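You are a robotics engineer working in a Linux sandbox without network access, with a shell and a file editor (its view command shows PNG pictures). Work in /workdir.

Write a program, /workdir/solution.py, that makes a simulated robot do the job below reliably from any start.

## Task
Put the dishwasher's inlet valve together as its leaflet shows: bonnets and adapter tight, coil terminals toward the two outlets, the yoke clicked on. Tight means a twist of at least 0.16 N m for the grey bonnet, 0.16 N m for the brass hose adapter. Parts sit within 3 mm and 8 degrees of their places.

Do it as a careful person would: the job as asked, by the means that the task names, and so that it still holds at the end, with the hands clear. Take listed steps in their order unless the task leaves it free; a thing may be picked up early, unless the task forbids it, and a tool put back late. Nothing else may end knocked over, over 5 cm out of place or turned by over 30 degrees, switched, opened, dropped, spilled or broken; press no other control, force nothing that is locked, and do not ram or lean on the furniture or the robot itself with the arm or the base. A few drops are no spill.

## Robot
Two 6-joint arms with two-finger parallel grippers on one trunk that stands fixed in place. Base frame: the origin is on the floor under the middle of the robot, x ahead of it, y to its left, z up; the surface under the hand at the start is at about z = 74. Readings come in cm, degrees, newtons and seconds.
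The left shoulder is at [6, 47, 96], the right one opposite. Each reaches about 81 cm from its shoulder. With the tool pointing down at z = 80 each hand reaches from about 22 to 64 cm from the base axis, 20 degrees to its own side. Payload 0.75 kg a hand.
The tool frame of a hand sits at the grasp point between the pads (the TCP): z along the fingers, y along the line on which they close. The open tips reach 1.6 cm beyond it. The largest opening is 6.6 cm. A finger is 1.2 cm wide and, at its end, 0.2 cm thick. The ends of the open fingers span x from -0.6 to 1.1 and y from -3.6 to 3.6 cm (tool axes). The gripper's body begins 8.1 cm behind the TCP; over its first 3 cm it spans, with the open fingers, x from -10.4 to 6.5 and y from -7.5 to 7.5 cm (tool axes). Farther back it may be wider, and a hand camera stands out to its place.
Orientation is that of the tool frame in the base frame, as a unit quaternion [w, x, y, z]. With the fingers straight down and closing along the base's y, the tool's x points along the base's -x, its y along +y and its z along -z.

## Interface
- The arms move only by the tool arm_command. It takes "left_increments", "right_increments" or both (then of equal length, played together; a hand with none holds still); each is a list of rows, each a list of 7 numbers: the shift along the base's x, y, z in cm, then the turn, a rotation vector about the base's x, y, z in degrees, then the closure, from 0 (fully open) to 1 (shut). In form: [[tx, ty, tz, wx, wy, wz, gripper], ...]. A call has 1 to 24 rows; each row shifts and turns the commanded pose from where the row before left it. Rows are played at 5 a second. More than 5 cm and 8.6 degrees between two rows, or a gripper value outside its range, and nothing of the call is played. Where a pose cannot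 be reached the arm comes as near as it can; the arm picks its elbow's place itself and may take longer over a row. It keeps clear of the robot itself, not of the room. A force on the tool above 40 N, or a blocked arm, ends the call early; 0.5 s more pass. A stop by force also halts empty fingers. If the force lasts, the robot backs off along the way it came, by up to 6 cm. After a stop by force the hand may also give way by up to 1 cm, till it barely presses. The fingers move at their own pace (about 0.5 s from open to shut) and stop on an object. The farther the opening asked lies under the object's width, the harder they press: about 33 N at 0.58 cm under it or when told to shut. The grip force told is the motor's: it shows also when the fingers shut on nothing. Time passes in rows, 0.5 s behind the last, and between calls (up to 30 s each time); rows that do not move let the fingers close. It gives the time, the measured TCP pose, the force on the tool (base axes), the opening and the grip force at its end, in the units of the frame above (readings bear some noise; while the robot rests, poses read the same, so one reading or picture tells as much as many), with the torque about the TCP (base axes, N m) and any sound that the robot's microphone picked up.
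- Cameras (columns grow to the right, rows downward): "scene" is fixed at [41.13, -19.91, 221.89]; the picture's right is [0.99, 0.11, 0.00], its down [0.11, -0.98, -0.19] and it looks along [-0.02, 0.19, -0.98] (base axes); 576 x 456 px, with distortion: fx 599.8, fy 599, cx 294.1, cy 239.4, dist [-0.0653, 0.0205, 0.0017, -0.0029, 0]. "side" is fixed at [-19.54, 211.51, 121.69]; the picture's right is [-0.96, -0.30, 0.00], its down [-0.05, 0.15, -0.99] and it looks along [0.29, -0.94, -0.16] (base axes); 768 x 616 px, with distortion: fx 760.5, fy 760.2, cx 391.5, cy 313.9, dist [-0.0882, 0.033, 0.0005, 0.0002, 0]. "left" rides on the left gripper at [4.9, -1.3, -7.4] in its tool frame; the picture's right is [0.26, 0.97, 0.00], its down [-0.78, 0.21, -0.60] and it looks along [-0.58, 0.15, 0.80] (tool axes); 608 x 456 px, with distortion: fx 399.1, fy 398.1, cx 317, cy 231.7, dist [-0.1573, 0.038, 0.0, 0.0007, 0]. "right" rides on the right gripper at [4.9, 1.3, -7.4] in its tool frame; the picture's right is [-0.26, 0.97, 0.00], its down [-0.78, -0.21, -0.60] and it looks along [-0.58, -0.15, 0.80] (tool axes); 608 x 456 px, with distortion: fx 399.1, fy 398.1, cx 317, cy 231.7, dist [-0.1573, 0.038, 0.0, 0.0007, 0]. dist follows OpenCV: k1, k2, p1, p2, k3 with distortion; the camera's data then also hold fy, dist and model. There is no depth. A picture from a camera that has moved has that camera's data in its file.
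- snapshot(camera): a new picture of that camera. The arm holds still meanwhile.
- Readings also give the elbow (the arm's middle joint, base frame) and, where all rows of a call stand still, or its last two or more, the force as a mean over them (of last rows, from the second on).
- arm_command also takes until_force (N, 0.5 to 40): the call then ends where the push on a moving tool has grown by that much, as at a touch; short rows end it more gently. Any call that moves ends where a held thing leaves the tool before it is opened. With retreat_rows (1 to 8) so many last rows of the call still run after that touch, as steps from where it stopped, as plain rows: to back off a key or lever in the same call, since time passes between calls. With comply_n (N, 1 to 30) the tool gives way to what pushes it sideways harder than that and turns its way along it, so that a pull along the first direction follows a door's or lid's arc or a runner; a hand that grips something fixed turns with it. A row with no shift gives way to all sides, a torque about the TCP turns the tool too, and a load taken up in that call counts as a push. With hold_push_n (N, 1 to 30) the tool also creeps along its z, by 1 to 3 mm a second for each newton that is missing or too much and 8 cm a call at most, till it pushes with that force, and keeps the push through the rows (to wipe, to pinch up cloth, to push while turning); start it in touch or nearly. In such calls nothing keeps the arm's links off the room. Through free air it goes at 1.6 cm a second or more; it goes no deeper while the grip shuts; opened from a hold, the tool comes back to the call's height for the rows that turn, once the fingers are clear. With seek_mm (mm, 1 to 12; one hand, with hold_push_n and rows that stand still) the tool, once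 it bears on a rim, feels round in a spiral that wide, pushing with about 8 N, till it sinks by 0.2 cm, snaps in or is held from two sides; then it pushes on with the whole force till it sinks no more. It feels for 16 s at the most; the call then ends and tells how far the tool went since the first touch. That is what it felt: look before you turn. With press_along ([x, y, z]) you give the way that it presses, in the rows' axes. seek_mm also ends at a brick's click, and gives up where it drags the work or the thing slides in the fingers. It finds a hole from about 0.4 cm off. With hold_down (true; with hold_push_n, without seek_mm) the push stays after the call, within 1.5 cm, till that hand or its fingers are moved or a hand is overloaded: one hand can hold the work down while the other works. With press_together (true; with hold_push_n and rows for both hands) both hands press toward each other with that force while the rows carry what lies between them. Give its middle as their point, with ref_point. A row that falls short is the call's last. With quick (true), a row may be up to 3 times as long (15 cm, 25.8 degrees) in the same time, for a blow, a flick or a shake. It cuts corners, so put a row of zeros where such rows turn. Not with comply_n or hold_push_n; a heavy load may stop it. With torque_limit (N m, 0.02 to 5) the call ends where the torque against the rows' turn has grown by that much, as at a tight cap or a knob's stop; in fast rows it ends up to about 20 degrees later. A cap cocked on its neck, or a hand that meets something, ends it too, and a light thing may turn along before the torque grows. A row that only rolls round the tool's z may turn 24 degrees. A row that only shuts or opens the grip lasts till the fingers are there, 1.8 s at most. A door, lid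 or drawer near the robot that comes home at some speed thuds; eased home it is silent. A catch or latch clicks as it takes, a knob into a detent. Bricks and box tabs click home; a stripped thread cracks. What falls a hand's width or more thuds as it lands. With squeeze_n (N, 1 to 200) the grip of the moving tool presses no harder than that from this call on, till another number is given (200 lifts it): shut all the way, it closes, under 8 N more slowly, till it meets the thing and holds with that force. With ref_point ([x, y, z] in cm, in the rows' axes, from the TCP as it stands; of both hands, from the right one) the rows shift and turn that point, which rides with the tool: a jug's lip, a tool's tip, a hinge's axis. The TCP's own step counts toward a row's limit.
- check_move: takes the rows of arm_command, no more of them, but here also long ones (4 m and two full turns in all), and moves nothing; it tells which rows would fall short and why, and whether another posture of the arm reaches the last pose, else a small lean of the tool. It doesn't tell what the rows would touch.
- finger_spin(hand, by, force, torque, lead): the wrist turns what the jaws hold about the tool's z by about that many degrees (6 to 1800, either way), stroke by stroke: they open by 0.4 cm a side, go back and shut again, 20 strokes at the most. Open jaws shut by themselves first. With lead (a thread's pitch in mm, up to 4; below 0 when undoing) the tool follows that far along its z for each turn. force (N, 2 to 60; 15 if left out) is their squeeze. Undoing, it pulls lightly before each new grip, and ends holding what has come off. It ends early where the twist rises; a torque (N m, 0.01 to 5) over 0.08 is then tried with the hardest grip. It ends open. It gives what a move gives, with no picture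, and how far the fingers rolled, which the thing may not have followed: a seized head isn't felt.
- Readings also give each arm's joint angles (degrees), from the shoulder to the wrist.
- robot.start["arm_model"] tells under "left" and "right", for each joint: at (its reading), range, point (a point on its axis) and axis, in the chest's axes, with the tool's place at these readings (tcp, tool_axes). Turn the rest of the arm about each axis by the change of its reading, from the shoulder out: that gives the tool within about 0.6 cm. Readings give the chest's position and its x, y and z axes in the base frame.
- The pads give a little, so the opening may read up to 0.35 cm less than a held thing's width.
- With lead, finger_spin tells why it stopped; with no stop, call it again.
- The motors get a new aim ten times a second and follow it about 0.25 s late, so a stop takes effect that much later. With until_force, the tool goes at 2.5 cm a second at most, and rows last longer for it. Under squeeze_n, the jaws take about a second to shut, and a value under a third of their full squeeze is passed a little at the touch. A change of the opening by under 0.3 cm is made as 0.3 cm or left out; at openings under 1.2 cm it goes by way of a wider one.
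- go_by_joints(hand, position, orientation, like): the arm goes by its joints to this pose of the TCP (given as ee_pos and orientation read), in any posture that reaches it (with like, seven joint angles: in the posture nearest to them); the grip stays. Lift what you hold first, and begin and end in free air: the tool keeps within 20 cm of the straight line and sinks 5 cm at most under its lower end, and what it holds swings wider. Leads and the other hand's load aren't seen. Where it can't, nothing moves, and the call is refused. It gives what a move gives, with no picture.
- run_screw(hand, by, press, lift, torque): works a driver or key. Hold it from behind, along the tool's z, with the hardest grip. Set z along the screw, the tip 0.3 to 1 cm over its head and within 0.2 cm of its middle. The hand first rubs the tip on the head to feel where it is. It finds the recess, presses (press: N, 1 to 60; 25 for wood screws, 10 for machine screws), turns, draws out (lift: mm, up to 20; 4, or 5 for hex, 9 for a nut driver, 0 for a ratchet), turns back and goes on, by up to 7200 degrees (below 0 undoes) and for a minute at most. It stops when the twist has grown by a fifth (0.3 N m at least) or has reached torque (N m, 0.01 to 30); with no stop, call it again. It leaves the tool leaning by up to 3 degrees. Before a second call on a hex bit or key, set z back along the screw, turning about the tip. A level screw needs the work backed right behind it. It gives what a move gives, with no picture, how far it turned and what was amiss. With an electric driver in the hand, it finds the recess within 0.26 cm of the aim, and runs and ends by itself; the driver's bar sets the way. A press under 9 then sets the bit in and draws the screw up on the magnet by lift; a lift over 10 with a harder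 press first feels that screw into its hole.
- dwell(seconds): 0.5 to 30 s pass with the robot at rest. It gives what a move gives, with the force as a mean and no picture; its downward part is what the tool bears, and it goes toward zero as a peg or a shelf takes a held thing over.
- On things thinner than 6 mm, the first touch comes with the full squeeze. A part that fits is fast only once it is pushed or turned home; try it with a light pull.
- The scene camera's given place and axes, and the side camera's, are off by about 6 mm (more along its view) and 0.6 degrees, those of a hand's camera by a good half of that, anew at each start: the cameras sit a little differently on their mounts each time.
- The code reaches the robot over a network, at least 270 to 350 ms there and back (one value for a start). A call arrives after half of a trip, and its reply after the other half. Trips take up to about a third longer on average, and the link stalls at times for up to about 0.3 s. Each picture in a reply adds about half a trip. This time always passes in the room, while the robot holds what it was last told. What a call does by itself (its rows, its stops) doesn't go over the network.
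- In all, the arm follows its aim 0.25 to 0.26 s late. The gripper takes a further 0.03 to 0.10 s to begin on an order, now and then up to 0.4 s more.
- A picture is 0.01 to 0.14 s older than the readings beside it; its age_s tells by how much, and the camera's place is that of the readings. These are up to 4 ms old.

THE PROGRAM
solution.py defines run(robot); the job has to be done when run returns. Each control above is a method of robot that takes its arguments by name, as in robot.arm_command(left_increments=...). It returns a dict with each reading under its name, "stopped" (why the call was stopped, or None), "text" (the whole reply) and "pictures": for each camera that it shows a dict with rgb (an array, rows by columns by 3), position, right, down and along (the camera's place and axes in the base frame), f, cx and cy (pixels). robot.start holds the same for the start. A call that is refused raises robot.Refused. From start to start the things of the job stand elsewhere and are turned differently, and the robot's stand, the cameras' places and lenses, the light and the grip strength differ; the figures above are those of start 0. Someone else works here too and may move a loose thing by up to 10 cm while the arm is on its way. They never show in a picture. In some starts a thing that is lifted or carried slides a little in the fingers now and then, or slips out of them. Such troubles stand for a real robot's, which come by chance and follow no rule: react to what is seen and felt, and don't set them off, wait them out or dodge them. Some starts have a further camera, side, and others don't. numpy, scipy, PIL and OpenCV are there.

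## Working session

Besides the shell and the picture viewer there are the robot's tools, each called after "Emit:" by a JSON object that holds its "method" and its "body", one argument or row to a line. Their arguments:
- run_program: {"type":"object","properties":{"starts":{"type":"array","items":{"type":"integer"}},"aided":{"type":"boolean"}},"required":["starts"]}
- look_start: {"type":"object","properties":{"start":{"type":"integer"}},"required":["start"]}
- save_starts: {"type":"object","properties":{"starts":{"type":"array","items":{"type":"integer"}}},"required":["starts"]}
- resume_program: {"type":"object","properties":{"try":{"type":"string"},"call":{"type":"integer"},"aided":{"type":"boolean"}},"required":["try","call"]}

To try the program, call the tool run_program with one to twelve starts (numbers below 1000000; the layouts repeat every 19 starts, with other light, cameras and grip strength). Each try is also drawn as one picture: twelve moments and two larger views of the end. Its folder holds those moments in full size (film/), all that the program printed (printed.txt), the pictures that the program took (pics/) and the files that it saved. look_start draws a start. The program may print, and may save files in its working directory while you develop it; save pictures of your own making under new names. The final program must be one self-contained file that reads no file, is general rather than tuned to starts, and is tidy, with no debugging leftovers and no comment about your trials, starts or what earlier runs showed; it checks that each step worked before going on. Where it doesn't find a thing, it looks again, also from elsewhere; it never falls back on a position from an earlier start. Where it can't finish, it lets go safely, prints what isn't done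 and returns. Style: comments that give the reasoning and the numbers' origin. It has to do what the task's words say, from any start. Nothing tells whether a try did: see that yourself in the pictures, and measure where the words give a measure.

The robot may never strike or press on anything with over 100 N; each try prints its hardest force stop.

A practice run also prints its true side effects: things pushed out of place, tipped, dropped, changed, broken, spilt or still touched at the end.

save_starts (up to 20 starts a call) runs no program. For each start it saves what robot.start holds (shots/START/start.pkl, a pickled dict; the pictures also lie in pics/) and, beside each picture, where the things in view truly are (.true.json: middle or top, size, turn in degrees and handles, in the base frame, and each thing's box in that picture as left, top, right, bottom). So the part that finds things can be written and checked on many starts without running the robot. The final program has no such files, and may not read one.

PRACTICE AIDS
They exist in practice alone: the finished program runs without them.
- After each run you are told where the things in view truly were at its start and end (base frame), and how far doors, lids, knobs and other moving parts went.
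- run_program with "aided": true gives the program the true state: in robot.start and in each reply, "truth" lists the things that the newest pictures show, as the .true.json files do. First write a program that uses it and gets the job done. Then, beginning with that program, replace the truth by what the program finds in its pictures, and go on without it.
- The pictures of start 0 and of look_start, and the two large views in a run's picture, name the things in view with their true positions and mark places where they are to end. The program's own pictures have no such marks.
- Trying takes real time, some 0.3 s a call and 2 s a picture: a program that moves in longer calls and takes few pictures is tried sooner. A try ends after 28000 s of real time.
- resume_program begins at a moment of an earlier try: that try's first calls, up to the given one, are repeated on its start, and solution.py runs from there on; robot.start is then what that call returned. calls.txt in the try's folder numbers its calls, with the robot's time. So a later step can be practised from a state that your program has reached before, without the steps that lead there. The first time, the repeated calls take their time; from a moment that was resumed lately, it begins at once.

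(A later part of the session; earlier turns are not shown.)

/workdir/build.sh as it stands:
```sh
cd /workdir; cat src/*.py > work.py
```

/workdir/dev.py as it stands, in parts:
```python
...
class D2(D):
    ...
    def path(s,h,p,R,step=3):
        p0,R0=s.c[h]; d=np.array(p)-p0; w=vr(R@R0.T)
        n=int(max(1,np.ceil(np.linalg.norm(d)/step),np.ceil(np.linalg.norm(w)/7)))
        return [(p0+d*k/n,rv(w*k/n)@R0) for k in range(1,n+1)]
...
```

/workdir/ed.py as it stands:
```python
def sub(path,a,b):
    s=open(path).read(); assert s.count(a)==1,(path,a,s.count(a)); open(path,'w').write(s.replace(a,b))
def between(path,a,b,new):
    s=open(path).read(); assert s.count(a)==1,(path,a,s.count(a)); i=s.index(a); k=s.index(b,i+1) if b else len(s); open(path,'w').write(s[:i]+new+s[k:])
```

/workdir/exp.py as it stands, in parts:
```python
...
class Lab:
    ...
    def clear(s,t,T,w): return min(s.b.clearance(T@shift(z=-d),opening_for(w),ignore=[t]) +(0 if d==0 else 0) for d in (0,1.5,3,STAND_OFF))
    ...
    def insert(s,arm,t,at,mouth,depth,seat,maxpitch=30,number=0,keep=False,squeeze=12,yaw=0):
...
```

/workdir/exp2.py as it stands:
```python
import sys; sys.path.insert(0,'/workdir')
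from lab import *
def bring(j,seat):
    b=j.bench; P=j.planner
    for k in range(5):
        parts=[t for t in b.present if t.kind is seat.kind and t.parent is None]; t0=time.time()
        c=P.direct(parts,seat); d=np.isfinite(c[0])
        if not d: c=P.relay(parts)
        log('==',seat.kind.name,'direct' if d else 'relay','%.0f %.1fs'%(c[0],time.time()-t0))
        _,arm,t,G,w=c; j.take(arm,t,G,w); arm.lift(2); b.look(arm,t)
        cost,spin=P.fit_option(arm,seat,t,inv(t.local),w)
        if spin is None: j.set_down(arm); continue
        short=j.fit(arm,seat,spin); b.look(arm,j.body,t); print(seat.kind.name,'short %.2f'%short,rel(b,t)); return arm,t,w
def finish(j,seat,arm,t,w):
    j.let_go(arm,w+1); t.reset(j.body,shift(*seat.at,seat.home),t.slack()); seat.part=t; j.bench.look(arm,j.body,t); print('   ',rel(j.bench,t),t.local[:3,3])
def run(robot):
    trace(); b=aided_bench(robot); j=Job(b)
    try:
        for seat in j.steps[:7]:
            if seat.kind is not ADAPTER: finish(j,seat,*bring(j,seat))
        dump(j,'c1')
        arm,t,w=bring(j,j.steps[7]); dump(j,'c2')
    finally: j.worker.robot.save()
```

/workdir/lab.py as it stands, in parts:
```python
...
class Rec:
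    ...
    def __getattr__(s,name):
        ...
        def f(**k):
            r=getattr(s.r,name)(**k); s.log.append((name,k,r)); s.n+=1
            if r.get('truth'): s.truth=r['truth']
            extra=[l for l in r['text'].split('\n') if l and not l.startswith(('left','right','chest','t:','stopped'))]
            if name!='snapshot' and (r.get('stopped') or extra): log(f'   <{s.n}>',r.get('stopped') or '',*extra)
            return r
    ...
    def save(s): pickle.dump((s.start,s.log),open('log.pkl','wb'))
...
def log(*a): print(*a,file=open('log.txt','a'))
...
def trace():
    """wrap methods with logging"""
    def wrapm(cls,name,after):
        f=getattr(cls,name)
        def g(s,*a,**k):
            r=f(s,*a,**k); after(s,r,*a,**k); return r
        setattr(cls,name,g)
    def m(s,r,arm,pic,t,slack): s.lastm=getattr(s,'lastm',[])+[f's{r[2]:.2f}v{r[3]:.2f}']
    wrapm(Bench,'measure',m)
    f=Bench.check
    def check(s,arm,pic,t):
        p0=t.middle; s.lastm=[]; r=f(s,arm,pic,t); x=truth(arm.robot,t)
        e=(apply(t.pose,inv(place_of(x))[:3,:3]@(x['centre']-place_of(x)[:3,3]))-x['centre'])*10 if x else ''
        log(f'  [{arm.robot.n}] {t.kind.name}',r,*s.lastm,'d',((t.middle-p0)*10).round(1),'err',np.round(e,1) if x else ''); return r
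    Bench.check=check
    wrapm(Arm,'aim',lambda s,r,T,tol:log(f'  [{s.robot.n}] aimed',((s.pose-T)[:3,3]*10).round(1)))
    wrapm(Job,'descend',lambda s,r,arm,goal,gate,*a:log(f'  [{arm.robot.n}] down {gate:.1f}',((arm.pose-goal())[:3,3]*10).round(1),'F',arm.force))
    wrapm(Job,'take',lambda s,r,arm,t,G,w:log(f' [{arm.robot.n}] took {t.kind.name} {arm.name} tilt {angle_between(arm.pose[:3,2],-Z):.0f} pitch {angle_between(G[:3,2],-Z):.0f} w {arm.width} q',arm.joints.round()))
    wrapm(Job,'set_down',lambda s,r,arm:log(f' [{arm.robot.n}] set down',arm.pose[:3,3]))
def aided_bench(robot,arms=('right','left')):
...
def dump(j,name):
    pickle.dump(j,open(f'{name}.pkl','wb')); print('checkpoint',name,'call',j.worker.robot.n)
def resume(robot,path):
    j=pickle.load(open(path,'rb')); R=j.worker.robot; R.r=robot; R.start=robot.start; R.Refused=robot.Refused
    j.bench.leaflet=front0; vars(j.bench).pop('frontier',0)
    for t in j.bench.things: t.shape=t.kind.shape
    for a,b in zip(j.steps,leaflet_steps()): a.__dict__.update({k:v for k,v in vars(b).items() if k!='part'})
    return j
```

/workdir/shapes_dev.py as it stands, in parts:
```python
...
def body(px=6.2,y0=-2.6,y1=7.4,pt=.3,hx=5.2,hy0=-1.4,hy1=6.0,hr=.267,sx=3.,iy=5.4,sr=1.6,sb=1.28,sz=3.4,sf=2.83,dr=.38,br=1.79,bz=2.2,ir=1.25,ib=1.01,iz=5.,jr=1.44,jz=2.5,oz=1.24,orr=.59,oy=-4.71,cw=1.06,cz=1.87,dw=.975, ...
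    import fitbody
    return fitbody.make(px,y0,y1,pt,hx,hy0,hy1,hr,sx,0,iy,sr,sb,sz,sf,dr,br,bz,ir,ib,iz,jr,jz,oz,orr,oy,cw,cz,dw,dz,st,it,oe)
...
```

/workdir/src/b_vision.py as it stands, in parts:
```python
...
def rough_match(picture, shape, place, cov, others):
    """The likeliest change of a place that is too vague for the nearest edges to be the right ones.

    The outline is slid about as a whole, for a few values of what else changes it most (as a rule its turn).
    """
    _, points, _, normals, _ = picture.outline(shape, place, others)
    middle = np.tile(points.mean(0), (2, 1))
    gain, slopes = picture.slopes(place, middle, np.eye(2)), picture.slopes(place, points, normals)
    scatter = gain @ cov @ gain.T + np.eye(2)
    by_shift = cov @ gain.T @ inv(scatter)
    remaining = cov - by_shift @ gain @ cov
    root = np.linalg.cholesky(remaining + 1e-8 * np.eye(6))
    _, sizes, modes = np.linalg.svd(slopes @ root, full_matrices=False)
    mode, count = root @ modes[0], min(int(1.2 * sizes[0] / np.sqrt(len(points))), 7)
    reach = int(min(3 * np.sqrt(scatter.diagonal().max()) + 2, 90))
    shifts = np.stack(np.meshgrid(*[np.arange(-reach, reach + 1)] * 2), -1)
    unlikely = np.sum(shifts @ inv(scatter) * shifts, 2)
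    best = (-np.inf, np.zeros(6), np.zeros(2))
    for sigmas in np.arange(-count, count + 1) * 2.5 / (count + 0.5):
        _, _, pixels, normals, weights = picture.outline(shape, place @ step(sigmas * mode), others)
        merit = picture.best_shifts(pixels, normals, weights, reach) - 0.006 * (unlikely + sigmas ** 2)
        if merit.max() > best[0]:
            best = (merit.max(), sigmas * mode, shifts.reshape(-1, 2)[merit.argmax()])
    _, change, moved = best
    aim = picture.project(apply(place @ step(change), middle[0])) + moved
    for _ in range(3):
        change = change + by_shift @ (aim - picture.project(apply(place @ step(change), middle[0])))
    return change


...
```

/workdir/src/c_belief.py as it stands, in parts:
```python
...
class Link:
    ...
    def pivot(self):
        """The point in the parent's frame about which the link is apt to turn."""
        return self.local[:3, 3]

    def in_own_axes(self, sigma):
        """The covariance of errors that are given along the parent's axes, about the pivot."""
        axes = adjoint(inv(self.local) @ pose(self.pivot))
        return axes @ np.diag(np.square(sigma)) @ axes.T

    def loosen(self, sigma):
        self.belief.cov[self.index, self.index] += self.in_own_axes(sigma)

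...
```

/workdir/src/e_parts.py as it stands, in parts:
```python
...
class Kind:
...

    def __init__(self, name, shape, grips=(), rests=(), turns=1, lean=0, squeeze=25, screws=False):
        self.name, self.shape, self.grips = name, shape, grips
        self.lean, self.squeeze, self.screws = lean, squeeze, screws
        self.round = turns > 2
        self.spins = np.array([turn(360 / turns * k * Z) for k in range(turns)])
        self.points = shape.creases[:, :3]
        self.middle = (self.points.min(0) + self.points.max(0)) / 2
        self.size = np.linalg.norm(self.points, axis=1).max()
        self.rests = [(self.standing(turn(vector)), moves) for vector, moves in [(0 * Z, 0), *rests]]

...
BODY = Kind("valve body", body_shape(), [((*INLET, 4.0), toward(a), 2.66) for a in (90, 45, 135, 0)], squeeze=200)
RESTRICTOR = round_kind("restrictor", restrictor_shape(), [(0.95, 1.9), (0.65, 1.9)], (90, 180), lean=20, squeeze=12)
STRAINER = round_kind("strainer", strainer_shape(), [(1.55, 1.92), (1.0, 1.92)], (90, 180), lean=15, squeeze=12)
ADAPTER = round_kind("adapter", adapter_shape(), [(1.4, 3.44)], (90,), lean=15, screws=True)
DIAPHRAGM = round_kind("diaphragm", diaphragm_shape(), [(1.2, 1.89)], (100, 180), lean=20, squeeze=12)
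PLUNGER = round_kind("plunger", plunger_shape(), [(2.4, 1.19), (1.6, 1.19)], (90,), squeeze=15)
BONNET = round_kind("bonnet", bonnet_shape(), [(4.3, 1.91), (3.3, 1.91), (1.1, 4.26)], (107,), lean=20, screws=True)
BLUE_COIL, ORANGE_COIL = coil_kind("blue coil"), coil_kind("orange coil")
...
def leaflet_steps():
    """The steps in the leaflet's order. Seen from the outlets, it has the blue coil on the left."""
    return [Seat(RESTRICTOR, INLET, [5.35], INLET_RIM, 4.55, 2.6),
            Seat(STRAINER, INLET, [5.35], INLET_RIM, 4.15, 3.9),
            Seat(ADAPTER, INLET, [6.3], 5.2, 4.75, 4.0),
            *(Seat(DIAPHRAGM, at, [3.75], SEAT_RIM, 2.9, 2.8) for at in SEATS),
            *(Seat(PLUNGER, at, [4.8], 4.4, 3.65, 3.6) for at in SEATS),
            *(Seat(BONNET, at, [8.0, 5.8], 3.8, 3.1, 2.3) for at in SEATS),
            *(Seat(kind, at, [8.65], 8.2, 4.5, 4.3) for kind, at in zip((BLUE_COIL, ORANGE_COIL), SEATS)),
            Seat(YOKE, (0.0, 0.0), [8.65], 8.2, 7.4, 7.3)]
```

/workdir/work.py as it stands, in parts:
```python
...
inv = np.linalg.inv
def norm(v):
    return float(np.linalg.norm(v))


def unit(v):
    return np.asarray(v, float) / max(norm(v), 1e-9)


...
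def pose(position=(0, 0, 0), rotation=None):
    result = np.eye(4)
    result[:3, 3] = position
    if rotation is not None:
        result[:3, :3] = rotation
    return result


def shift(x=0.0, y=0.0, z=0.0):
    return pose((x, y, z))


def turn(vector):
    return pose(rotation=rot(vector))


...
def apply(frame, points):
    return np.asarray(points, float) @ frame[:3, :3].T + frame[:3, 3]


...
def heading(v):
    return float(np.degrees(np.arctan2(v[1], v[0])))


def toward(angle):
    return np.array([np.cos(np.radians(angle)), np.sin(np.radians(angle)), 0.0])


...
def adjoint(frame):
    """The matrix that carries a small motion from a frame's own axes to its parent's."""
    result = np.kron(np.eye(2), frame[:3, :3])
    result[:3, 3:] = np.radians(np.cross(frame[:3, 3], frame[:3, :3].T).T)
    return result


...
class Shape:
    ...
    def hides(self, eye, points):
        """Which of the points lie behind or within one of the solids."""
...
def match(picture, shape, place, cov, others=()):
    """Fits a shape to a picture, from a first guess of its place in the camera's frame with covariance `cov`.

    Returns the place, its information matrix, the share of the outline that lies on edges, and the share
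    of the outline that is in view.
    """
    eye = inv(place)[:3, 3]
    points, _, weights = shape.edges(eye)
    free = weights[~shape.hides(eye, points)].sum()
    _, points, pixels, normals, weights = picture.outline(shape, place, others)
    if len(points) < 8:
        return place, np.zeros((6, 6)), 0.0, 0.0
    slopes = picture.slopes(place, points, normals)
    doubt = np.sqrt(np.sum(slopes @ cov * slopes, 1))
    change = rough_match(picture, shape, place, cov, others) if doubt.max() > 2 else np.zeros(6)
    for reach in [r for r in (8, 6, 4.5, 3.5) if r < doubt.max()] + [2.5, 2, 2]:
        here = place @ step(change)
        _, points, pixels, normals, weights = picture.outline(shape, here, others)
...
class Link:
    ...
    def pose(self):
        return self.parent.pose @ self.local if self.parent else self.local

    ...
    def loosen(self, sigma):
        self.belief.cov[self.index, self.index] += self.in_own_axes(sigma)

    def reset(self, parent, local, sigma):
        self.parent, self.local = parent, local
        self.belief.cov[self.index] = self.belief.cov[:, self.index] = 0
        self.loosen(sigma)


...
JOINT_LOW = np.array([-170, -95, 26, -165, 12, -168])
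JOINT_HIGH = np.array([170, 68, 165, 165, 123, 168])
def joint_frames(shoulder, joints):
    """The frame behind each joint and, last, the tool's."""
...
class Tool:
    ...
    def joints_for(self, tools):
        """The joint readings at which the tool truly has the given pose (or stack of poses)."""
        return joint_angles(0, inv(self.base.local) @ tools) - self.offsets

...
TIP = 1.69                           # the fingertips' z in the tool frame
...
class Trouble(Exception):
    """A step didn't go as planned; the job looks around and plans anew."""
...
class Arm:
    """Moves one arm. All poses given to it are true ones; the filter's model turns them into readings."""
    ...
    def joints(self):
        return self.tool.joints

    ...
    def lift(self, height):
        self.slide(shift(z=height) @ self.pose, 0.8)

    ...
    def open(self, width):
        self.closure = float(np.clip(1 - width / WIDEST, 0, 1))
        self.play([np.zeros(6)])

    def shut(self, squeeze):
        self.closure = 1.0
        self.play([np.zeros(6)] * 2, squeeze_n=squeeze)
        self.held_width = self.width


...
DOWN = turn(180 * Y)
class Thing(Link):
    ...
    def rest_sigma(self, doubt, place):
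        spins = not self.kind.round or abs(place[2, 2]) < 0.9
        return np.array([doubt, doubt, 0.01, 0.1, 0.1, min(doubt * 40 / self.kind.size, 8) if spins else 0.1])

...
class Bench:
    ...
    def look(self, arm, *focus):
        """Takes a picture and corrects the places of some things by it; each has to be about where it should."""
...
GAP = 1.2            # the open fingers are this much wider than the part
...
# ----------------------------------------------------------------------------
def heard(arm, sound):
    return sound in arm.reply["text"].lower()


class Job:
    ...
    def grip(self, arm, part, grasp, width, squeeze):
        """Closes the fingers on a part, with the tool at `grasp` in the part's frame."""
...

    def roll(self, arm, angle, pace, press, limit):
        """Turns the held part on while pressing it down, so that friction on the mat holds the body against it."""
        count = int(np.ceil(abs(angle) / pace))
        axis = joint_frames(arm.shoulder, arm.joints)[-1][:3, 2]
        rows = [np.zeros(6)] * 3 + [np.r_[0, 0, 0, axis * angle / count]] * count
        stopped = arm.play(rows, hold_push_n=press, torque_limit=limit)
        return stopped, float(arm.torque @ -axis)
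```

```bash
cd /workdir; python3 - <<'E'
from ed import *
sub('src/b_vision.py','''    free = weights[~shape.hides(eye, points)].sum()
''','''    free = min(weights[~shape.hides(eye, points)].sum(), 150)  # of a large thing, a part is as good as all
''')
between('src/j_job.py','    def roll(',None,'''    def roll(self, arm, idle):
        """Turns the gripped part as far as the hand can roll. True if the twist has risen to TWIST.

        Pressing down lets friction on the mat hold the body against the twist. `idle` gathers the torques
        read on the way; the first ones are those of the free thread and the wrist's own friction.
        """
        excess = 0.0
        while (room := JOINT_HIGH[5] - 10 - arm.joints[5]) > 10:
            axis = joint_frames(arm.shoulder, arm.joints)[-1][:3, 2]
            rows = [np.zeros(6)] * 3 + [np.r_[0, 0, 0, 4 * axis]] * min(int(room / 4), 21)
            before = arm.joints[5]
            stopped = arm.play(rows, hold_push_n=PRESS, torque_limit=max(TWIST - excess, 0.03))
            idle.append(float(arm.torque @ -axis))
            excess = max(idle[-1] - np.median(idle[:3]), 0)
            if stopped or excess > TWIST or arm.joints[5] < before + 5:
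                return True
        return False

    def screw_grasp(self, arm, part):
        """The grasp on the roll axis, with the hand rolled as far back as it goes."""
        (_, _, height), _, width = part.kind.grips[0]
        upright = pose(apply(part.pose, (0, 0, height))) @ DOWN @ shift(0, 0, 0.6 - TIP)
        back = JOINT_LOW[5] + 10 - arm.tool.joints_for(upright)[5]
        return inv(part.pose) @ upright @ turn(back * Z), width

    def screw(self, seat):
        arm, part, idle = self.worker, seat.part, []
        for _ in range(12):
            if arm.closure < 1:
                self.grip(arm, part, *self.screw_grasp(arm, part), 200)
            else:
                arm.shut(200)
            start = arm.joints[5]
            tight = self.roll(arm, idle)
            sunk = min(PITCH * (arm.joints[5] - start) / 360, part.local[2, 3] - seat.home)
            part.local = shift(z=-sunk) @ part.local
            part.loosen((0, 0, 0.1, 0, 0, 0))
            self.body.loosen(self.body.rest_sigma(0.3, self.body.local))
            arm.open(arm.width + GAP)
            arm.lift(3.0)
            self.bench.look(arm, self.body, part)
            if tight and part.local[2, 3] < seat.home + 0.12:
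                return
        raise Trouble(f"the {part.kind.name} doesn't get tight")
''')
sub('src/j_job.py','def heard(','''PITCH = 0.2   # of both threads
TWIST = 0.25  # N m: the 0.16 that is asked for, and twice the scatter of the torque reading
PRESS = 15.0  # N


def heard(''')
sub('lab.py',"    wrapm(Job,'set_down'","""    f2=Arm.play
    def play(s,rows,**k):
        q=s.joints[5]; r=f2(s,rows,**k)
        if 'hold_push_n' in k: log(f'  [{s.robot.n}] roll {s.joints[5]-q:.0f} lim {k.get("torque_limit",0):.2f} z {s.pose[2,3]:.2f} F',s.force,'T %.2f'%(s.torque@-s.pose[:3,2]),'w',s.width,[(x['centre'],x['yaw']) for x in s.robot.truth if 'body' in x['name'] or norm(x['centre']-s.pose[:3,3])<2.8 and ('bonnet' in x['name'] or 'adapter' in x['name'] or 'yoke' in x['name'])])
        return r
    Arm.play=play
    wrapm(Job,'set_down'""")
E
sh build.sh; cat > solution.py <<'E'
import sys; sys.path.insert(0,'/workdir')
from exp2 import *
def run(robot):
    trace(); j=resume(robot,'/workdir/runs/025_start0/c2.pkl'); b=j.bench; arm=j.worker
    try:
        seat=j.steps[7]; t=seat.part=arm.held; arm.held=None; t.reset(j.body,shift(*seat.at,3.2),(.03,.03,.1,.5,.5,.1))
        seat.home=2.0; j.screw(seat)
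    except Trouble as e: print(e)
    finally: j.worker.robot.save()
E
python3 - <<'E'
from ed import *
sub('/workdir/work.py','if tight and part.local[2, 3] < seat.home + 0.12:','if tight:')
E
```

```text
(no output)
```

Emit:
{"method": "resume_program", "body": {
  "try": "025_start0",
  "call": 324,
  "aided": true
}}

```text
start 0: the program ran to its end; ended at 1065 s after 60 calls; force stops 0; side effects: none; picture: runs/026_start0/film.png
truly, at the start (base frame, cm): inlet valve body middle [40.6, 12.3, 76.5], turned -89.0 degrees; red diaphragm middle [31.3, 17.3, 74.8], turned 175.0 degrees; steel plunger middle [28.5, 31.7, 76.0], turned 86.0 degrees; blue coil middle [35.7, -5.3, 75.5], turned -98.0 degrees; red diaphragm middle [24.3, 15.8, 74.8], turned 96.0 degrees; steel plunger middle [29.3, -5.3, 76.0], turned 122.0 degrees; orange coil middle [44.0, 23.2, 75.5], turned -178.0 degrees; green flow restrictor middle [50.4, 14.1, 74.6], turned -44.0 degrees; yellow strainer middle [53.4, 3.7, 75.0], turned 19.0 degrees; grey bonnet middle [55.0, 20.3, 75.7], turned -84.0 degrees; grey bonnet middle [50.5, 29.5, 75.7], turned 150.0 degrees; black yoke middle [44.6, -14.8, 75.0], turned -29.0 degrees; brass hose adapter middle [28.1, 4.6, 75.9], turned 35.0 degrees; plunger block middle [37.5, 28.8, 74.8], turned -95.0 degrees; brown starter box inner wall middle [36.1, -26.8, 74.1], turned to 0.0 degrees (shut 90.0, open 0.0); brown starter box wall top middle [36.1, -29.3, 74.1], turned to -0.0 degrees (shut 90.0, open 0.0)
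truly, at the end (base frame, cm): inlet valve body middle [38.9, 10.3, 76.5], turned -139.0 degrees; red diaphragm middle [40.3, 13.3, 77.6], turned 131.0 degrees; steel plunger middle [40.3, 13.3, 79.6], turned 26.0 degrees; blue coil middle [35.7, -5.3, 75.5], turned -98.0 degrees; red diaphragm middle [35.8, 9.4, 77.6], turned 58.0 degrees; steel plunger middle [35.8, 9.4, 79.6], turned 86.0 degrees; orange coil middle [44.0, 23.2, 75.5], turned -178.0 degrees; yellow strainer middle [41.6, 7.4, 78.9], turned -84.0 degrees; grey bonnet middle [54.8, 20.2, 75.7], turned -108.0 degrees; grey bonnet middle [40.3, 13.3, 79.6], turned 164.0 degrees; black yoke middle [44.6, -14.8, 75.0], turned -29.0 degrees; brass hose adapter middle [28.1, 4.6, 75.9], turned 35.0 degrees; plunger block middle [37.5, 28.8, 74.8], turned -95.0 degrees; brown starter box back wall middle [36.1, -50.8, 74.1], turned to -0.0 degrees (shut 90.0, open 0.0); brown starter box right back ear middle [24.7, -50.7, 74.1], turned to 0.0 degrees (shut 90.0, open 0.0); brown starter box middle [36.1, -41.3, 74.1], turned -180.0 degrees
truly, parts that move: brown starter box inner wall turns from 90 (shut) to 0 (open) degrees: 0 at the start, 0 to 0 on the way, 0 at the end; brown starter box wall top turns from 90 (shut) to 0 (open) degrees: -0 at the start, -0 to -0 on the way, -0 at the end; brown starter box back wall turns from 90 (shut) to 0 (open) degrees: -0 at the start, -0 to -0 on the way, -0 at the end; brown starter box right back ear turns from 90 (shut) to 0 (open) degrees: 0 at the start, 0 to 0 on the way, 0 at the end
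the valve body isn't where it should be
```

```bash
cd /workdir; grep -v 'body True' runs/026_start0/log.txt | cut -c1-200
```

```text
  [326] roll 84 lim 0.25 z 82.45 F [-4.   4.9 16. ] T 0.13 w 1.73 [([40.2, 11.8, 76.5], -89.0), ([38.8, 14.8, 80.1], 131.0)]
  [327] roll 84 lim 0.25 z 82.39 F [-4.4  4.1 13.6] T 0.08 w 1.73 [([40.2, 11.8, 76.5], -89.0), ([38.8, 14.7, 80.1], 47.0)]
  [328] roll 83 lim 0.25 z 82.27 F [-1.5  1.3 16. ] T 0.17 w 1.73 [([40.3, 11.7, 76.5], -89.0), ([38.9, 14.7, 80.1], -37.0)]
  [329] roll 56 lim 0.21 z 82.21 F [-1.4  0.3 15. ] T 0.06 w 1.73 [([40.3, 11.7, 76.5], -89.0), ([38.9, 14.7, 80.0], -93.0)]
  [332] bonnet True s0.68v1.14 d [-0.2  0.2 -0.8] err [-0.7  0.4 -0.8]
  [337] bonnet True s0.69v1.16 d [ 0.1  0.  -0.2] err [-0.6  0.4 -1. ]
  [339] aimed [-0.1  0.1 -0.7]
  [340] bonnet True s0.67v1.15 d [-0.   0.  -0.1] err [-0.6  0.4 -1.1]
  [341] down 3.2 [-0.1 -0.3  0.1] F [ 1.3 -0.7  2.6]
  [343] roll 84 lim 0.25 z 82.19 F [-3.1  3.5 16.9] T 0.10 w 1.76 [([40.4, 11.5, 76.5], -90.0), ([39.1, 14.5, 80.0], -178.0)]
  [344] roll 84 lim 0.25 z 82.10 F [-0.7  0.9 16.3] T 0.12 w 1.74 [([40.4, 11.5, 76.5], -90.0), ([39.1, 14.5, 79.9], 96.0)]
  [345] roll 83 lim 0.25 z 82.03 F [-0.8 -0.8 16.9] T 0.14 w 1.73 [([40.5, 11.5, 76.5], -90.0), ([39.1, 14.5, 79.9], 11.0)]
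  [346] roll 64 lim 0.24 z 81.94 F [-1.8 -0.3 17.5] T 0.11 w 1.72 [([40.5, 11.5, 76.5], -90.0), ([39.1, 14.4, 79.8], -55.0)]
  [349] bonnet True s0.69v1.14 d [-0.1 -0.   0.1] err [-0.1  0.6 -1.8]
  [354] bonnet True s0.69v1.16 d [ 0.   0.  -0.1] err [-0.1  0.6 -1.9]
  [357] aimed [-0.3  0.1  0.2]
  [358] bonnet True s0.66v1.16 d [-0.   0.1 -0. ] err [-0.1  0.7 -2. ]
  [359] down 3.2 [ 0.3 -0.3  0. ] F [ 1.1 -1.4  2.4]
  [361] roll 84 lim 0.25 z 81.98 F [-0.6 -1.  17.5] T 0.17 w 1.76 [([40.8, 11.2, 76.5], -91.0), ([39.4, 14.2, 79.8], -139.0)]
  [362] roll 84 lim 0.21 z 81.90 F [-1.5  1.1 15.2] T 0.08 w 1.76 [([40.8, 11.2, 76.5], -91.0), ([39.5, 14.2, 79.8], 135.0)]
  [363] roll 83 lim 0.25 z 81.82 F [ 0.2 -0.9 15.6] T 0.14 w 1.76 [([40.8, 11.1, 76.5], -91.0), ([39.5, 14.2, 79.7], 49.0)]
  [364] roll 64 lim 0.24 z 81.72 F [-1.2 -0.3 17.9] T 0.14 w 1.72 [([40.8, 11.1, 76.5], -91.0), ([39.5, 14.1, 79.7], -18.0)]
  [367] bonnet True s0.73v1.14 d [-0.2 -0.  -0.1] err [-0.5  0.4 -1.8]
  [372] bonnet True s0.67v1.17 d [ 0.1  0.  -0. ] err [-0.4  0.5 -1.8]
  [374] aimed [ 0.1  0.5 -0. ]
  [375] bonnet True s0.63v1.17 d [-0.  0. -0.] err [-0.4  0.5 -1.9]
  [376] down 3.2 [-0.3  0.7  0.1] F [ 1.3 -1.1  2. ]
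  [378] roll 84 lim 0.25 z 81.83 F [-2.5  2.9 15.7] T 0.12 w 1.77 [([41.0, 11.0, 76.5], -91.0), ([39.7, 14.0, 79.6], -103.0)]
  [379] roll 83 lim 0.25 z 81.32 F [ 1.1 -2.6 15.2] T 0.26 w 1.78 [([41.1, 10.9, 76.5], -92.0), ([39.9, 13.9, 79.6], -146.0)]
  [380] roll 83 lim 0.12 z 80.42 F [-0.5 -0.9 15.6] T 0.28 w 1.81 [([40.7, 10.6, 76.5], -102.0), ([40.0, 13.8, 79.6], -160.0)]
  [381] roll 62 lim 0.09 z 80.27 F [-1.2  0.3 15.7] T 0.53 w 1.73 [([39.1, 10.5, 76.5], -139.0), ([40.5, 13.5, 79.6], 164.0)]
  [384] valve body False s0.13v1.11 s0.20v1.70 d [0. 0. 0.] err [18.9  8.  -0.2]
```

```bash
cd /workdir; python3 - <<'E'
from ed import *
between('src/j_job.py','    def roll(','    def screw_grasp','''    def roll(self, arm, idle, press):
        """Turns the gripped part as far as the hand can roll, or till it is tight. Returns the twist reached.

        Pressing down lets friction on the mat hold the body against the twist. `idle` gathers the torques
        read while the thread runs free, which are mostly the wrist's own friction.
        """
        twists = []
        while (room := JOINT_HIGH[5] - 10 - arm.joints[5]) > 10 and len(twists) < 4:
            axis = joint_frames(arm.shoulder, arm.joints)[-1][:3, 2]
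            # Short calls: should the body slip before the twist is reached, it isn't swung far.
            rows = [np.zeros(6)] * 3 + [np.r_[0, 0, 0, 4 * axis]] * min(int(room / 4), 3 if twists else 11)
            if arm.play(rows, hold_push_n=press, torque_limit=max(TWIST - (twists or [0])[-1], 0.03)):
                return TWIST
            reading = float(arm.torque @ -axis)
            if len(idle) > 2 and reading > np.median(idle) + 0.1:
                twists.append(reading - np.median(idle))
            else:
                twists.clear()
                idle.append(reading)
            if twists and twists[-1] > TWIST + 0.03:
                return TWIST
        return np.mean(twists) if len(twists) > 2 else 0.0

''')
sub('src/j_job.py','(_, _, height), _, width = part.kind.grips[0]','height, width = part.kind.screws')
sub('src/j_job.py','tight = self.roll(arm, idle)','tight = self.roll(arm, idle, PRESS) > 0.2')
sub('src/j_job.py','if tight and part.local[2, 3] < seat.home + 0.12:','if tight:')
sub('src/e_parts.py','screws=False','screws=None')
sub('src/e_parts.py','lean=15, screws=True','lean=15, screws=(1.4, 3.44)')
sub('src/e_parts.py','lean=20, screws=True)','lean=20,\n                    screws=(2.75, 1.91))')
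sub('src/e_parts.py','[8.0, 5.8], 3.8, 3.1, 2.3','[8.0, 5.8], 3.8, 3.15, 2.6')
sub('src/e_parts.py','[8.65], 8.2, 4.5, 4.3','[8.95], 8.6, 4.75, 4.6')
sub('src/e_parts.py','[8.65], 8.2, 7.4, 7.3','[8.95], 8.6, 7.7, 7.6')
E
sh build.sh; cat > solution.py <<'E'
import sys; sys.path.insert(0,'/workdir')
from exp2 import *
def screw(j,seat):
    arm=j.worker; t=seat.part=arm.held; arm.held=None; t.reset(j.body,shift(*seat.at,seat.free),(.03,.03,.1,.5,.5,.1)); j.screw(seat)
def run(robot):
    trace(); j=resume(robot,'/workdir/runs/025_start0/c2.pkl'); b=j.bench; arm=j.worker
    try:
        screw(j,j.steps[7]); dump(j,'c3')
        bring(j,j.steps[8]); screw(j,j.steps[8]); dump(j,'c4')
        for seat in j.steps[9:11]: finish(j,seat,*bring(j,seat))
        dump(j,'c5')
        bring(j,j.steps[11]); dump(j,'c6')
    except Trouble as e: print(e)
    finally: j.worker.robot.save()
E
```

```text
(no output)
```

Emit:
{"method": "resume_program", "body": {
  "try": "025_start0",
  "call": 324,
  "aided": true
}}

```text
start 0: the program ran to its end; ended at 1078 s after 76 calls; force stops 0; side effects: none; picture: runs/027_start0/film.png
truly, at the start (base frame, cm): inlet valve body middle [40.6, 12.3, 76.5], turned -89.0 degrees; red diaphragm middle [31.3, 17.3, 74.8], turned 175.0 degrees; steel plunger middle [28.5, 31.7, 76.0], turned 86.0 degrees; blue coil middle [35.7, -5.3, 75.5], turned -98.0 degrees; red diaphragm middle [24.3, 15.8, 74.8], turned 96.0 degrees; steel plunger middle [29.3, -5.3, 76.0], turned 122.0 degrees; orange coil middle [44.0, 23.2, 75.5], turned -178.0 degrees; green flow restrictor middle [50.4, 14.1, 74.6], turned -44.0 degrees; yellow strainer middle [53.4, 3.7, 75.0], turned 19.0 degrees; grey bonnet middle [55.0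, 20.3, 75.7], turned -84.0 degrees; grey bonnet middle [50.5, 29.5, 75.7], turned 150.0 degrees; black yoke middle [44.6, -14.8, 75.0], turned -29.0 degrees; brass hose adapter middle [28.1, 4.6, 75.9], turned 35.0 degrees; plunger block middle [37.5, 28.8, 74.8], turned -95.0 degrees; brown starter box inner wall middle [36.1, -26.8, 74.1], turned to 0.0 degrees (shut 90.0, open 0.0); brown starter box wall top middle [36.1, -29.3, 74.1], turned to -0.0 degrees (shut 90.0, open 0.0)
truly, at the end (base frame, cm): inlet valve body middle [40.2, 9.6, 76.5], turned -103.0 degrees; blue coil middle [35.7, -5.3, 75.5], turned -98.0 degrees; red diaphragm middle [38.3, 7.0, 77.6], turned 95.0 degrees; steel plunger middle [38.3, 7.1, 79.6], turned 125.0 degrees; orange coil middle [44.0, 23.2, 75.5], turned -178.0 degrees; yellow strainer middle [44.1, 8.7, 78.9], turned -53.0 degrees; grey bonnet middle [54.8, 20.2, 75.7], turned -108.0 degrees; grey bonnet middle [39.6, 12.8, 79.6], turned -160.0 degrees; black yoke middle [44.6, -14.8, 75.0], turned -29.0 degrees; brass hose adapter middle [28.1, 4.6, 75.9], turned 35.0 degrees; plunger block middle [37.5, 28.8, 74.8], turned -95.0 degrees; brown starter box back wall middle [36.1, -50.8, 74.1], turned to -0.0 degrees (shut 90.0, open 0.0); brown starter box right back ear middle [24.7, -50.7, 74.1], turned to 0.0 degrees (shut 90.0, open 0.0); brown starter box middle [36.1, -41.3, 74.1], turned -180.0 degrees; brown starter box lid middle [36.1, -59.7, 74.1], turned to -0.0 degrees (shut 90.0, open 0.0); brown starter box right lid wing middle [25.7, -59.9, 74.1], turned to 0.0 degrees (shut 90.0, open 0.0)
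truly, parts that move: brown starter box inner wall turns from 90 (shut) to 0 (open) degrees: 0 at the start, 0 to 0 on the way, 0 at the end; brown starter box wall top turns from 90 (shut) to 0 (open) degrees: -0 at the start, -0 to -0 on the way, -0 at the end; brown starter box back wall turns from 90 (shut) to 0 (open) degrees: -0 at the start, -0 to -0 on the way, -0 at the end; brown starter box right back ear turns from 90 (shut) to 0 (open) degrees: 0 at the start, 0 to 0 on the way, 0 at the end; brown starter box lid turns from 90 (shut) to 0 (open) degrees: -0 at the start, -0 to -0 on the way, -0 at the end; brown starter box right lid wing turns from 90 (shut) to 0 (open) degrees: 0 at the start, 0 to 0 on the way, 0 at the end
the valve body isn't where it should be
```

```bash
cd /workdir; grep -v -e 'True' -e 'lim 0.25 .*T 0.[01]' runs/027_start0/log.txt | cut -c1-200
```

```text
  [342] aimed [-0.8  0.3 -0.4]
  [345] down 4.8 [-0.3 -0.2  0.5] F [1.3 0.  2.7]
  [365] aimed [-0.1  0.3 -0.1]
  [368] down 4.8 [-0.4  0.7  0.4] F [0.4 0.  7.3]
  [373] roll 43 lim 0.25 z 80.46 F [ 1.8 -2.2 16.2] T 0.20 w 1.79 [([40.8, 10.8, 76.5], -91.0), ([39.4, 13.8, 79.7], 133.0)]
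  [388] aimed [ 0.2 -0.3 -0.2]
  [391] down 4.8 [ 0.2  0.1 -0.3] F [ 0.4 -1.3  6.3]
  [395] roll 43 lim 0.25 z 80.31 F [-1.6  1.9 17.1] T 0.32 w 1.78 [([41.1, 10.1, 76.5], -91.0), ([39.8, 13.1, 79.6], -139.0)]
  [396] roll 12 lim 0.07 z 80.30 F [-4.1  2.7 16.2] T 0.36 w 1.77 [([41.0, 10.0, 76.5], -93.0), ([39.8, 13.1, 79.6], -150.0)]
  [397] roll 12 lim 0.03 z 80.33 F [-0.8 -0.4 15.3] T 0.44 w 1.77 [([40.5, 9.7, 76.5], -103.0), ([39.9, 12.9, 79.6], -160.0)]
  [400] valve body False s0.23v1.73 s0.27v1.74 d [0. 0. 0.] err [ 5.7  7.9 -0.2]
```

```bash
cd /workdir; python3 - <<'E'
from ed import *
between('src/j_job.py','    def roll(','    def screw_grasp','''    def roll(self, arm, idle, press, pull):
        """Turns the gripped part as far as the hand can roll, or till it is tight. Returns the twist reached.

        Pressing down lets friction on the mat hold the body against the twist, up to about 0.3 N m; beyond that
        the body turns along, which spares the thread. `idle` gathers the torques read while the thread runs
        free, which are mostly the wrist's own friction.
        """
        twists = []
        while (room := JOINT_HIGH[5] - 10 - arm.joints[5]) > 10 and len(twists) < 4:
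            axis = joint_frames(arm.shoulder, arm.joints)[-1][:3, 2]
            # Short calls, and shorter ones at the seat, so that the body isn't swung far.
            rows = [np.r_[pull / 3, 0, 0, 0]] * 3 + [np.r_[0, 0, 0, 4 * axis]] * min(int(room / 4), 2 if twists else 11)
            stopped = arm.play(rows, hold_push_n=press, torque_limit=0.5 if twists else 0.12)
            reading, pull = float(arm.torque @ -axis), 0 * pull
            twist = reading - np.median(idle or [0.12])
            if twist > TWIST and twists:
                return twist
            if stopped or twist > 0.1:
                twists.append(twist)
            else:
                twists.clear()
                idle.append(reading)
        return np.mean(twists[1:]) if len(twists) > 2 else 0.0

''')
between('src/j_job.py','    def screw(',None,'''    def screw(self, seat):
        arm, part, idle = self.worker, seat.part, []
        # The press bends the arm outward by about 4 mm at each stroke, and the body would creep away with it.
        station = part.middle - 0.4 * toward(heading(part.middle - arm.shoulder))
        for _ in range(12):
            if arm.closure < 1:
                self.grip(arm, part, *self.screw_grasp(arm, part), 200)
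            else:
                arm.shut(200)
            start, pull = arm.joints[5], (station - part.middle) * (1, 1, 0)
            twist = self.roll(arm, idle, PRESS, unit(pull) * min(norm(pull), 1.0))
            sunk = min(PITCH * (arm.joints[5] - start) / 360, part.local[2, 3] - seat.home)
            part.local = shift(z=-sunk) @ part.local
            part.loosen((0, 0, 0.05, 0, 0, 0))
            self.body.loosen((0.3, 0.3, 0, 0, 0, 8 if twist else 1.5), part.middle)
            arm.open(arm.width + GAP)
            arm.lift(4.0)
            self.bench.look(arm, self.body, part)
            if twist > 0.2:
                return
        raise Trouble(f"the {part.kind.name} doesn't get tight")
''')
sub('src/c_belief.py','''    def in_own_axes(self, sigma):
        """The covariance of errors that are given along the parent's axes, about the pivot."""
        axes = adjoint(inv(self.local) @ pose(self.pivot))''','''    def in_own_axes(self, sigma, pivot=None):
        """The covariance of errors that are given along the parent's axes, about a pivot."""
        axes = adjoint(inv(self.local) @ pose(self.pivot if pivot is None else pivot))''')
sub('src/c_belief.py','''    def loosen(self, sigma):
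        self.belief.cov[self.index, self.index] += self.in_own_axes(sigma)''','''    def loosen(self, sigma, pivot=None):
        self.belief.cov[self.index, self.index] += self.in_own_axes(sigma, pivot)''')
sub('src/b_vision.py','np.sqrt(len(points))), 7)','np.sqrt(len(points))), 20)')
sub('lab.py','''lim {k.get("torque_limit",0):.2f} z''','''{"STOP" if r else ""} z''')
sub('lab.py',"if name!='snapshot' and (r.get('stopped') or extra): log(f'   <{s.n}>',r.get('stopped') or '',*extra)","if name!='snapshot' and (r.get('stopped') or extra): log(f'   <{s.n}>',(r.get('stopped') or '')[:110],*extra)")
E
sh build.sh
```

```text
(no output)
```

Emit:
{"method": "resume_program", "body": {
  "try": "025_start0",
  "call": 324,
  "aided": true
}}

```text
start 0: the program ran to its end; ended at 1477 s after 205 calls; force stops 0; side effects: none; picture: runs/028_start0/film.png
truly, at the start (base frame, cm): inlet valve body middle [40.6, 12.3, 76.5], turned -89.0 degrees; red diaphragm middle [31.3, 17.3, 74.8], turned 175.0 degrees; steel plunger middle [28.5, 31.7, 76.0], turned 86.0 degrees; blue coil middle [35.7, -5.3, 75.5], turned -98.0 degrees; red diaphragm middle [24.3, 15.8, 74.8], turned 96.0 degrees; steel plunger middle [29.3, -5.3, 76.0], turned 122.0 degrees; orange coil middle [44.0, 23.2, 75.5], turned -178.0 degrees; green flow restrictor middle [50.4, 14.1, 74.6], turned -44.0 degrees; yellow strainer middle [53.4, 3.7, 75.0], turned 19.0 degrees; grey bonnet middle [55.0, 20.3, 75.7], turned -84.0 degrees; grey bonnet middle [50.5, 29.5, 75.7], turned 150.0 degrees; black yoke middle [44.6, -14.8, 75.0], turned -29.0 degrees; brass hose adapter middle [28.1, 4.6, 75.9], turned 35.0 degrees; plunger block middle [37.5, 28.8, 74.8], turned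 -95.0 degrees; brown starter box inner wall middle [36.1, -26.8, 74.1], turned to 0.0 degrees (shut 90.0, open 0.0); brown starter box wall top middle [36.1, -29.3, 74.1], turned to -0.0 degrees (shut 90.0, open 0.0)
truly, at the end (base frame, cm): inlet valve body middle [41.0, 9.4, 76.5], turned -125.0 degrees; blue coil middle [35.7, -5.3, 75.5], turned -98.0 degrees; steel plunger middle [38.2, 7.8, 79.6], turned 104.0 degrees; orange coil middle [44.0, 23.2, 75.5], turned -178.0 degrees; yellow strainer middle [44.4, 7.1, 78.9], turned -67.0 degrees; grey bonnet middle [38.2, 7.7, 79.6], turned 159.0 degrees; grey bonnet middle [41.6, 12.6, 79.6], turned -179.0 degrees; black yoke middle [44.6, -14.8, 75.0], turned -29.0 degrees; brass hose adapter middle [28.1, 4.6, 75.9], turned 35.0 degrees; plunger block middle [37.5, 28.8, 74.8], turned -95.0 degrees; brown starter box back wall middle [36.1, -50.8, 74.1], turned to -0.0 degrees (shut 90.0, open 0.0); brown starter box right back ear middle [24.7, -50.7, 74.1], turned to 0.0 degrees (shut 90.0, open 0.0); brown starter box middle [36.1, -41.3, 74.1], turned -180.0 degrees; brown starter box lid middle [36.1, -59.7, 74.1], turned to -0.0 degrees (shut 90.0, open 0.0); brown starter box right lid wing middle [25.7, -59.9, 74.1], turned to 0.0 degrees (shut 90.0, open 0.0); brown starter box right side middle [24.7, -41.3, 74.1], turned to 0.0 degrees (shut 90.0, open 0.0)
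truly, parts that move: brown starter box inner wall turns from 90 (shut) to 0 (open) degrees: 0 at the start, 0 to 0 on the way, 0 at the end; brown starter box wall top turns from 90 (shut) to 0 (open) degrees: -0 at the start, -0 to -0 on the way, -0 at the end; brown starter box back wall turns from 90 (shut) to 0 (open) degrees: -0 at the start, -0 to -0 on the way, -0 at the end; brown starter box right back ear turns from 90 (shut) to 0 (open) degrees: 0 at the start, 0 to 0 on the way, 0 at the end; brown starter box lid turns from 90 (shut) to 0 (open) degrees: -0 at the start, -0 to -0 on the way, -0 at the end; brown starter box right lid wing turns from 90 (shut) to 0 (open) degrees: 0 at the start, 0 to 0 on the way, 0 at the end; brown starter box right side turns from 90 (shut) to 0 (open) degrees: 0 at the start, 0 to 0 on the way, 0 at the end
checkpoint c3 call 402
bonnet short 0.28 [3.06 0.03 6.5 ] t1 y287 body[39.6, 11.0] -108.0
the valve body isn't where it should be
```

```bash
cd /workdir; grep -v -e 'True' -e 'roll 4.  z.*T 0.[01]' -e aimed runs/028_start0/log.txt | cut -c1-200
```

```text
  [346] down 4.8 [-0.3  0.3  0.1] F [ 0.8 -0.6  5.4]
  [355] roll 11  z 80.53 F [-0.8 -0.4 16. ] T 0.22 w 1.74 [([40.2, 11.8, 76.5], -89.0), ([38.8, 14.8, 79.8], -57.0)]
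  [370] down 4.8 [0.3 0.  0.3] F [ 0.5 -0.9  3.2]
  [379] roll 12  z 80.35 F [-1.4  0.  17. ] T 0.16 w 1.74 [([40.3, 11.7, 76.5], -90.0), ([38.9, 14.7, 79.7], -24.0)]
  [393] down 4.8 [-0.1  0.5  0.4] F [ 1.2 -0.4  2.3]
   <397> stopped in row 12 (left hand): the torque grew by the amount asked; the commanded pose is now the measured one
  [397] roll 32 STOP z 80.34 F [-3.3  2.7 -0.8] T -0.18 w 1.73 [([39.8, 11.5, 76.5], -94.0), ([38.6, 14.6, 79.6], -146.0)]
  [398] roll 7  z 80.34 F [-3.6  1.3 17.8] T 0.36 w 1.73 [([39.8, 10.9, 76.5], -100.0), ([38.9, 14.1, 79.6], -153.0)]
  [399] roll 8  z 80.35 F [-1.8  0.3 14.7] T 0.41 w 1.73 [([39.5, 10.6, 76.5], -107.0), ([39.1, 13.9, 79.6], -161.0)]
== bonnet relay 233 1.2s
  [410] down 3.6 [-0.4  0.2  0.6] F [-2.1  0.8  2.2]
 [411] took bonnet left tilt 35 pitch 75 w 4.1 q [-39.  66.  43.  33.  87.  38.]
  [420] down 0.8 [-0.5  0.3  0. ] F [-5.8 -0.5  4.5]
 [424] set down [52.58 31.51 86.27]
== bonnet direct 20 0.0s
  [433] down 3.2 [-0.6  1.2 -0.5] F [0.8 0.1 2.8]
 [434] took bonnet left tilt 0 pitch 0 w 1.76 q [-20.  38.  86.   1.  56.  -3.]
  [443] down 2.2 [-0.3 -0.4  0. ] F [ 1.8 -0.6  2.3]
  [451] down 2.6 [ 0.3 -1.   2.8] F [ 1.  -2.1  7.2]
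  [474] down 4.8 [ 0.7 -0.3 -0.4] F [ 0.2 -0.7  6. ]
  [483] roll 7  z 80.53 F [ 0.3 -1.4 16.3] T 0.16 w 1.72 [([39.9, 10.7, 76.5], -108.0), ([37.7, 8.2, 79.8], -97.0)]
  [497] down 4.8 [ 0.1  0.2 -0.1] F [ 1.1 -2.3  4.9]
  [505] roll 42  z 80.37 F [ 0.1 -1.4 15.7] T 0.23 w 1.74 [([39.8, 10.6, 76.5], -108.0), ([37.6, 8.1, 79.7], -53.0)]
  [506] roll 12  z 80.38 F [ 1.5 -2.9 15.6] T 0.23 w 1.76 [([39.9, 10.6, 76.5], -108.0), ([37.6, 8.1, 79.7], -65.0)]
  [519] down 4.8 [-0.6  0.1 -0.3] F [-0.6 -0.5  6.1]
   <523> stopped in row 10 (left hand): the torque grew by the amount asked; the commanded pose is now the measured one
  [523] roll 23 STOP z 80.35 F [ 1.8 -1.4  2. ] T -0.24 w 1.74 [([39.8, 10.5, 76.5], -109.0), ([37.5, 8.1, 79.6], -179.0)]
  [524] roll 6  z 80.40 F [-2.  -0.2 15.7] T 0.34 w 1.76 [([40.4, 9.7, 76.5], -115.0), ([38.0, 7.5, 79.6], 175.0)]
  [525] roll 8  z 80.41 F [-2.7  1.2 15.5] T 0.40 w 1.76 [([40.6, 9.3, 76.5], -120.0), ([37.9, 7.4, 79.6], 167.0)]
  [526] roll 8  z 80.39 F [-2.1  1.1 14.7] T 0.45 w 1.74 [([40.8, 9.0, 76.5], -124.0), ([38.0, 7.3, 79.6], 160.0)]
  [529] valve body False s0.07v1.81 s0.13v1.51 d [0. 0. 0.] err [-12.3  10.4   0. ]
```

```bash
cd /workdir
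python3 - <<'E'
from ed import *
sub('src/j_job.py','TWIST = 0.25  # N m: the 0.16 that is asked for, and twice the scatter of the torque reading','TWIST = 0.22  # N m: the 0.16 that is asked for, and twice the scatter of the torque reading')
sub('src/j_job.py','''            if twist > TWIST and twists:
                return twist
''','''            if twist > TWIST and twists:
                # Without the press the body follows easily: turn it back by about what it went along.
                arm.play([np.r_[0, 0, 0, -3 * axis]] * 2 * len(twists))
                return twist
''')
sub('src/j_job.py','self.body.loosen((0.3, 0.3, 0, 0, 0, 8 if twist else 1.5), part.middle)','self.body.loosen(np.multiply((0.25, 0.25, 0, 0, 0, 1.5), 3 if twist else 1), part.middle)')
sub('solution.py',"""'/workdir/runs/025_start0/c2.pkl'""","""'/workdir/runs/028_start0/c3.pkl'""")
sub('solution.py',"""        screw(j,j.steps[7]); dump(j,'c3')\n""","")
E
sh build.sh
```

```text
(no output)
```

Emit:
{"method": "resume_program", "body": {
  "try": "028_start0",
  "call": 402,
  "aided": true
}}

```text
start 0: the program ran to its end; ended at 1492 s after 133 calls; force stops 0; side effects: none; picture: runs/029_start0/film.png
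truly, at the start (base frame, cm): inlet valve body middle [40.6, 12.3, 76.5], turned -89.0 degrees; red diaphragm middle [31.3, 17.3, 74.8], turned 175.0 degrees; steel plunger middle [28.5, 31.7, 76.0], turned 86.0 degrees; blue coil middle [35.7, -5.3, 75.5], turned -98.0 degrees; red diaphragm middle [24.3, 15.8, 74.8], turned 96.0 degrees; steel plunger middle [29.3, -5.3, 76.0], turned 122.0 degrees; orange coil middle [44.0, 23.2, 75.5], turned -178.0 degrees; green flow restrictor middle [50.4, 14.1, 74.6], turned -44.0 degrees; yellow strainer middle [53.4, 3.7, 75.0], turned 19.0 degrees; grey bonnet middle [55.0, 20.3, 75.7], turned -84.0 degrees; grey bonnet middle [50.5, 29.5, 75.7], turned 150.0 degrees; black yoke middle [44.6, -14.8, 75.0], turned -29.0 degrees; brass hose adapter middle [28.1, 4.6, 75.9], turned 35.0 degrees; plunger block middle [37.5, 28.8, 74.8], turned -95.0 degrees; brown starter box inner wall middle [36.1, -26.8, 74.1], turned to 0.0 degrees (shut 90.0, open 0.0); brown starter box wall top middle [36.1, -29.3, 74.1], turned to -0.0 degrees (shut 90.0, open 0.0)
truly, at the end (base frame, cm): inlet valve body middle [40.4, 9.2, 76.5], turned -138.0 degrees; blue coil middle [35.7, -5.3, 75.5], turned -98.0 degrees; steel plunger middle [37.2, 8.2, 79.6], turned 94.0 degrees; orange coil middle [44.0, 23.2, 75.5], turned -178.0 degrees; yellow strainer middle [43.2, 6.2, 78.9], turned -86.0 degrees; grey bonnet middle [37.3, 8.2, 79.6], turned -172.0 degrees; grey bonnet middle [41.8, 12.2, 79.6], turned 168.0 degrees; black yoke middle [44.6, -14.8, 75.0], turned -29.0 degrees; brass hose adapter middle [28.1, 4.6, 75.9], turned 35.0 degrees; plunger block middle [37.5, 28.8, 74.8], turned -95.0 degrees; brown starter box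 back wall middle [36.1, -50.8, 74.1], turned to -0.0 degrees (shut 90.0, open 0.0); brown starter box right back ear middle [24.7, -50.7, 74.1], turned to 0.0 degrees (shut 90.0, open 0.0); brown starter box middle [36.1, -41.3, 74.1], turned -180.0 degrees; brown starter box lid middle [36.1, -59.7, 74.1], turned to -0.0 degrees (shut 90.0, open 0.0); brown starter box right lid wing middle [25.7, -59.9, 74.1], turned to 0.0 degrees (shut 90.0, open 0.0); brown starter box right side middle [24.7, -41.3, 74.1], turned to 0.0 degrees (shut 90.0, open 0.0)
truly, parts that move: brown starter box inner wall turns from 90 (shut) to 0 (open) degrees: 0 at the start, 0 to 0 on the way, 0 at the end; brown starter box wall top turns from 90 (shut) to 0 (open) degrees: -0 at the start, -0 to -0 on the way, -0 at the end; brown starter box back wall turns from 90 (shut) to 0 (open) degrees: -0 at the start, -0 to -0 on the way, -0 at the end; brown starter box right back ear turns from 90 (shut) to 0 (open) degrees: 0 at the start, 0 to 0 on the way, 0 at the end; brown starter box lid turns from 90 (shut) to 0 (open) degrees: -0 at the start, -0 to -0 on the way, -0 at the end; brown starter box right lid wing turns from 90 (shut) to 0 (open) degrees: 0 at the start, 0 to 0 on the way, 0 at the end; brown starter box right side turns from 90 (shut) to 0 (open) degrees: 0 at the start, 0 to 0 on the way, 0 at the end
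bonnet short 0.28 [3.12 0.16 6.5 ] t1 y346 body[39.6, 11.0] -108.0
the valve body isn't where it should be
```

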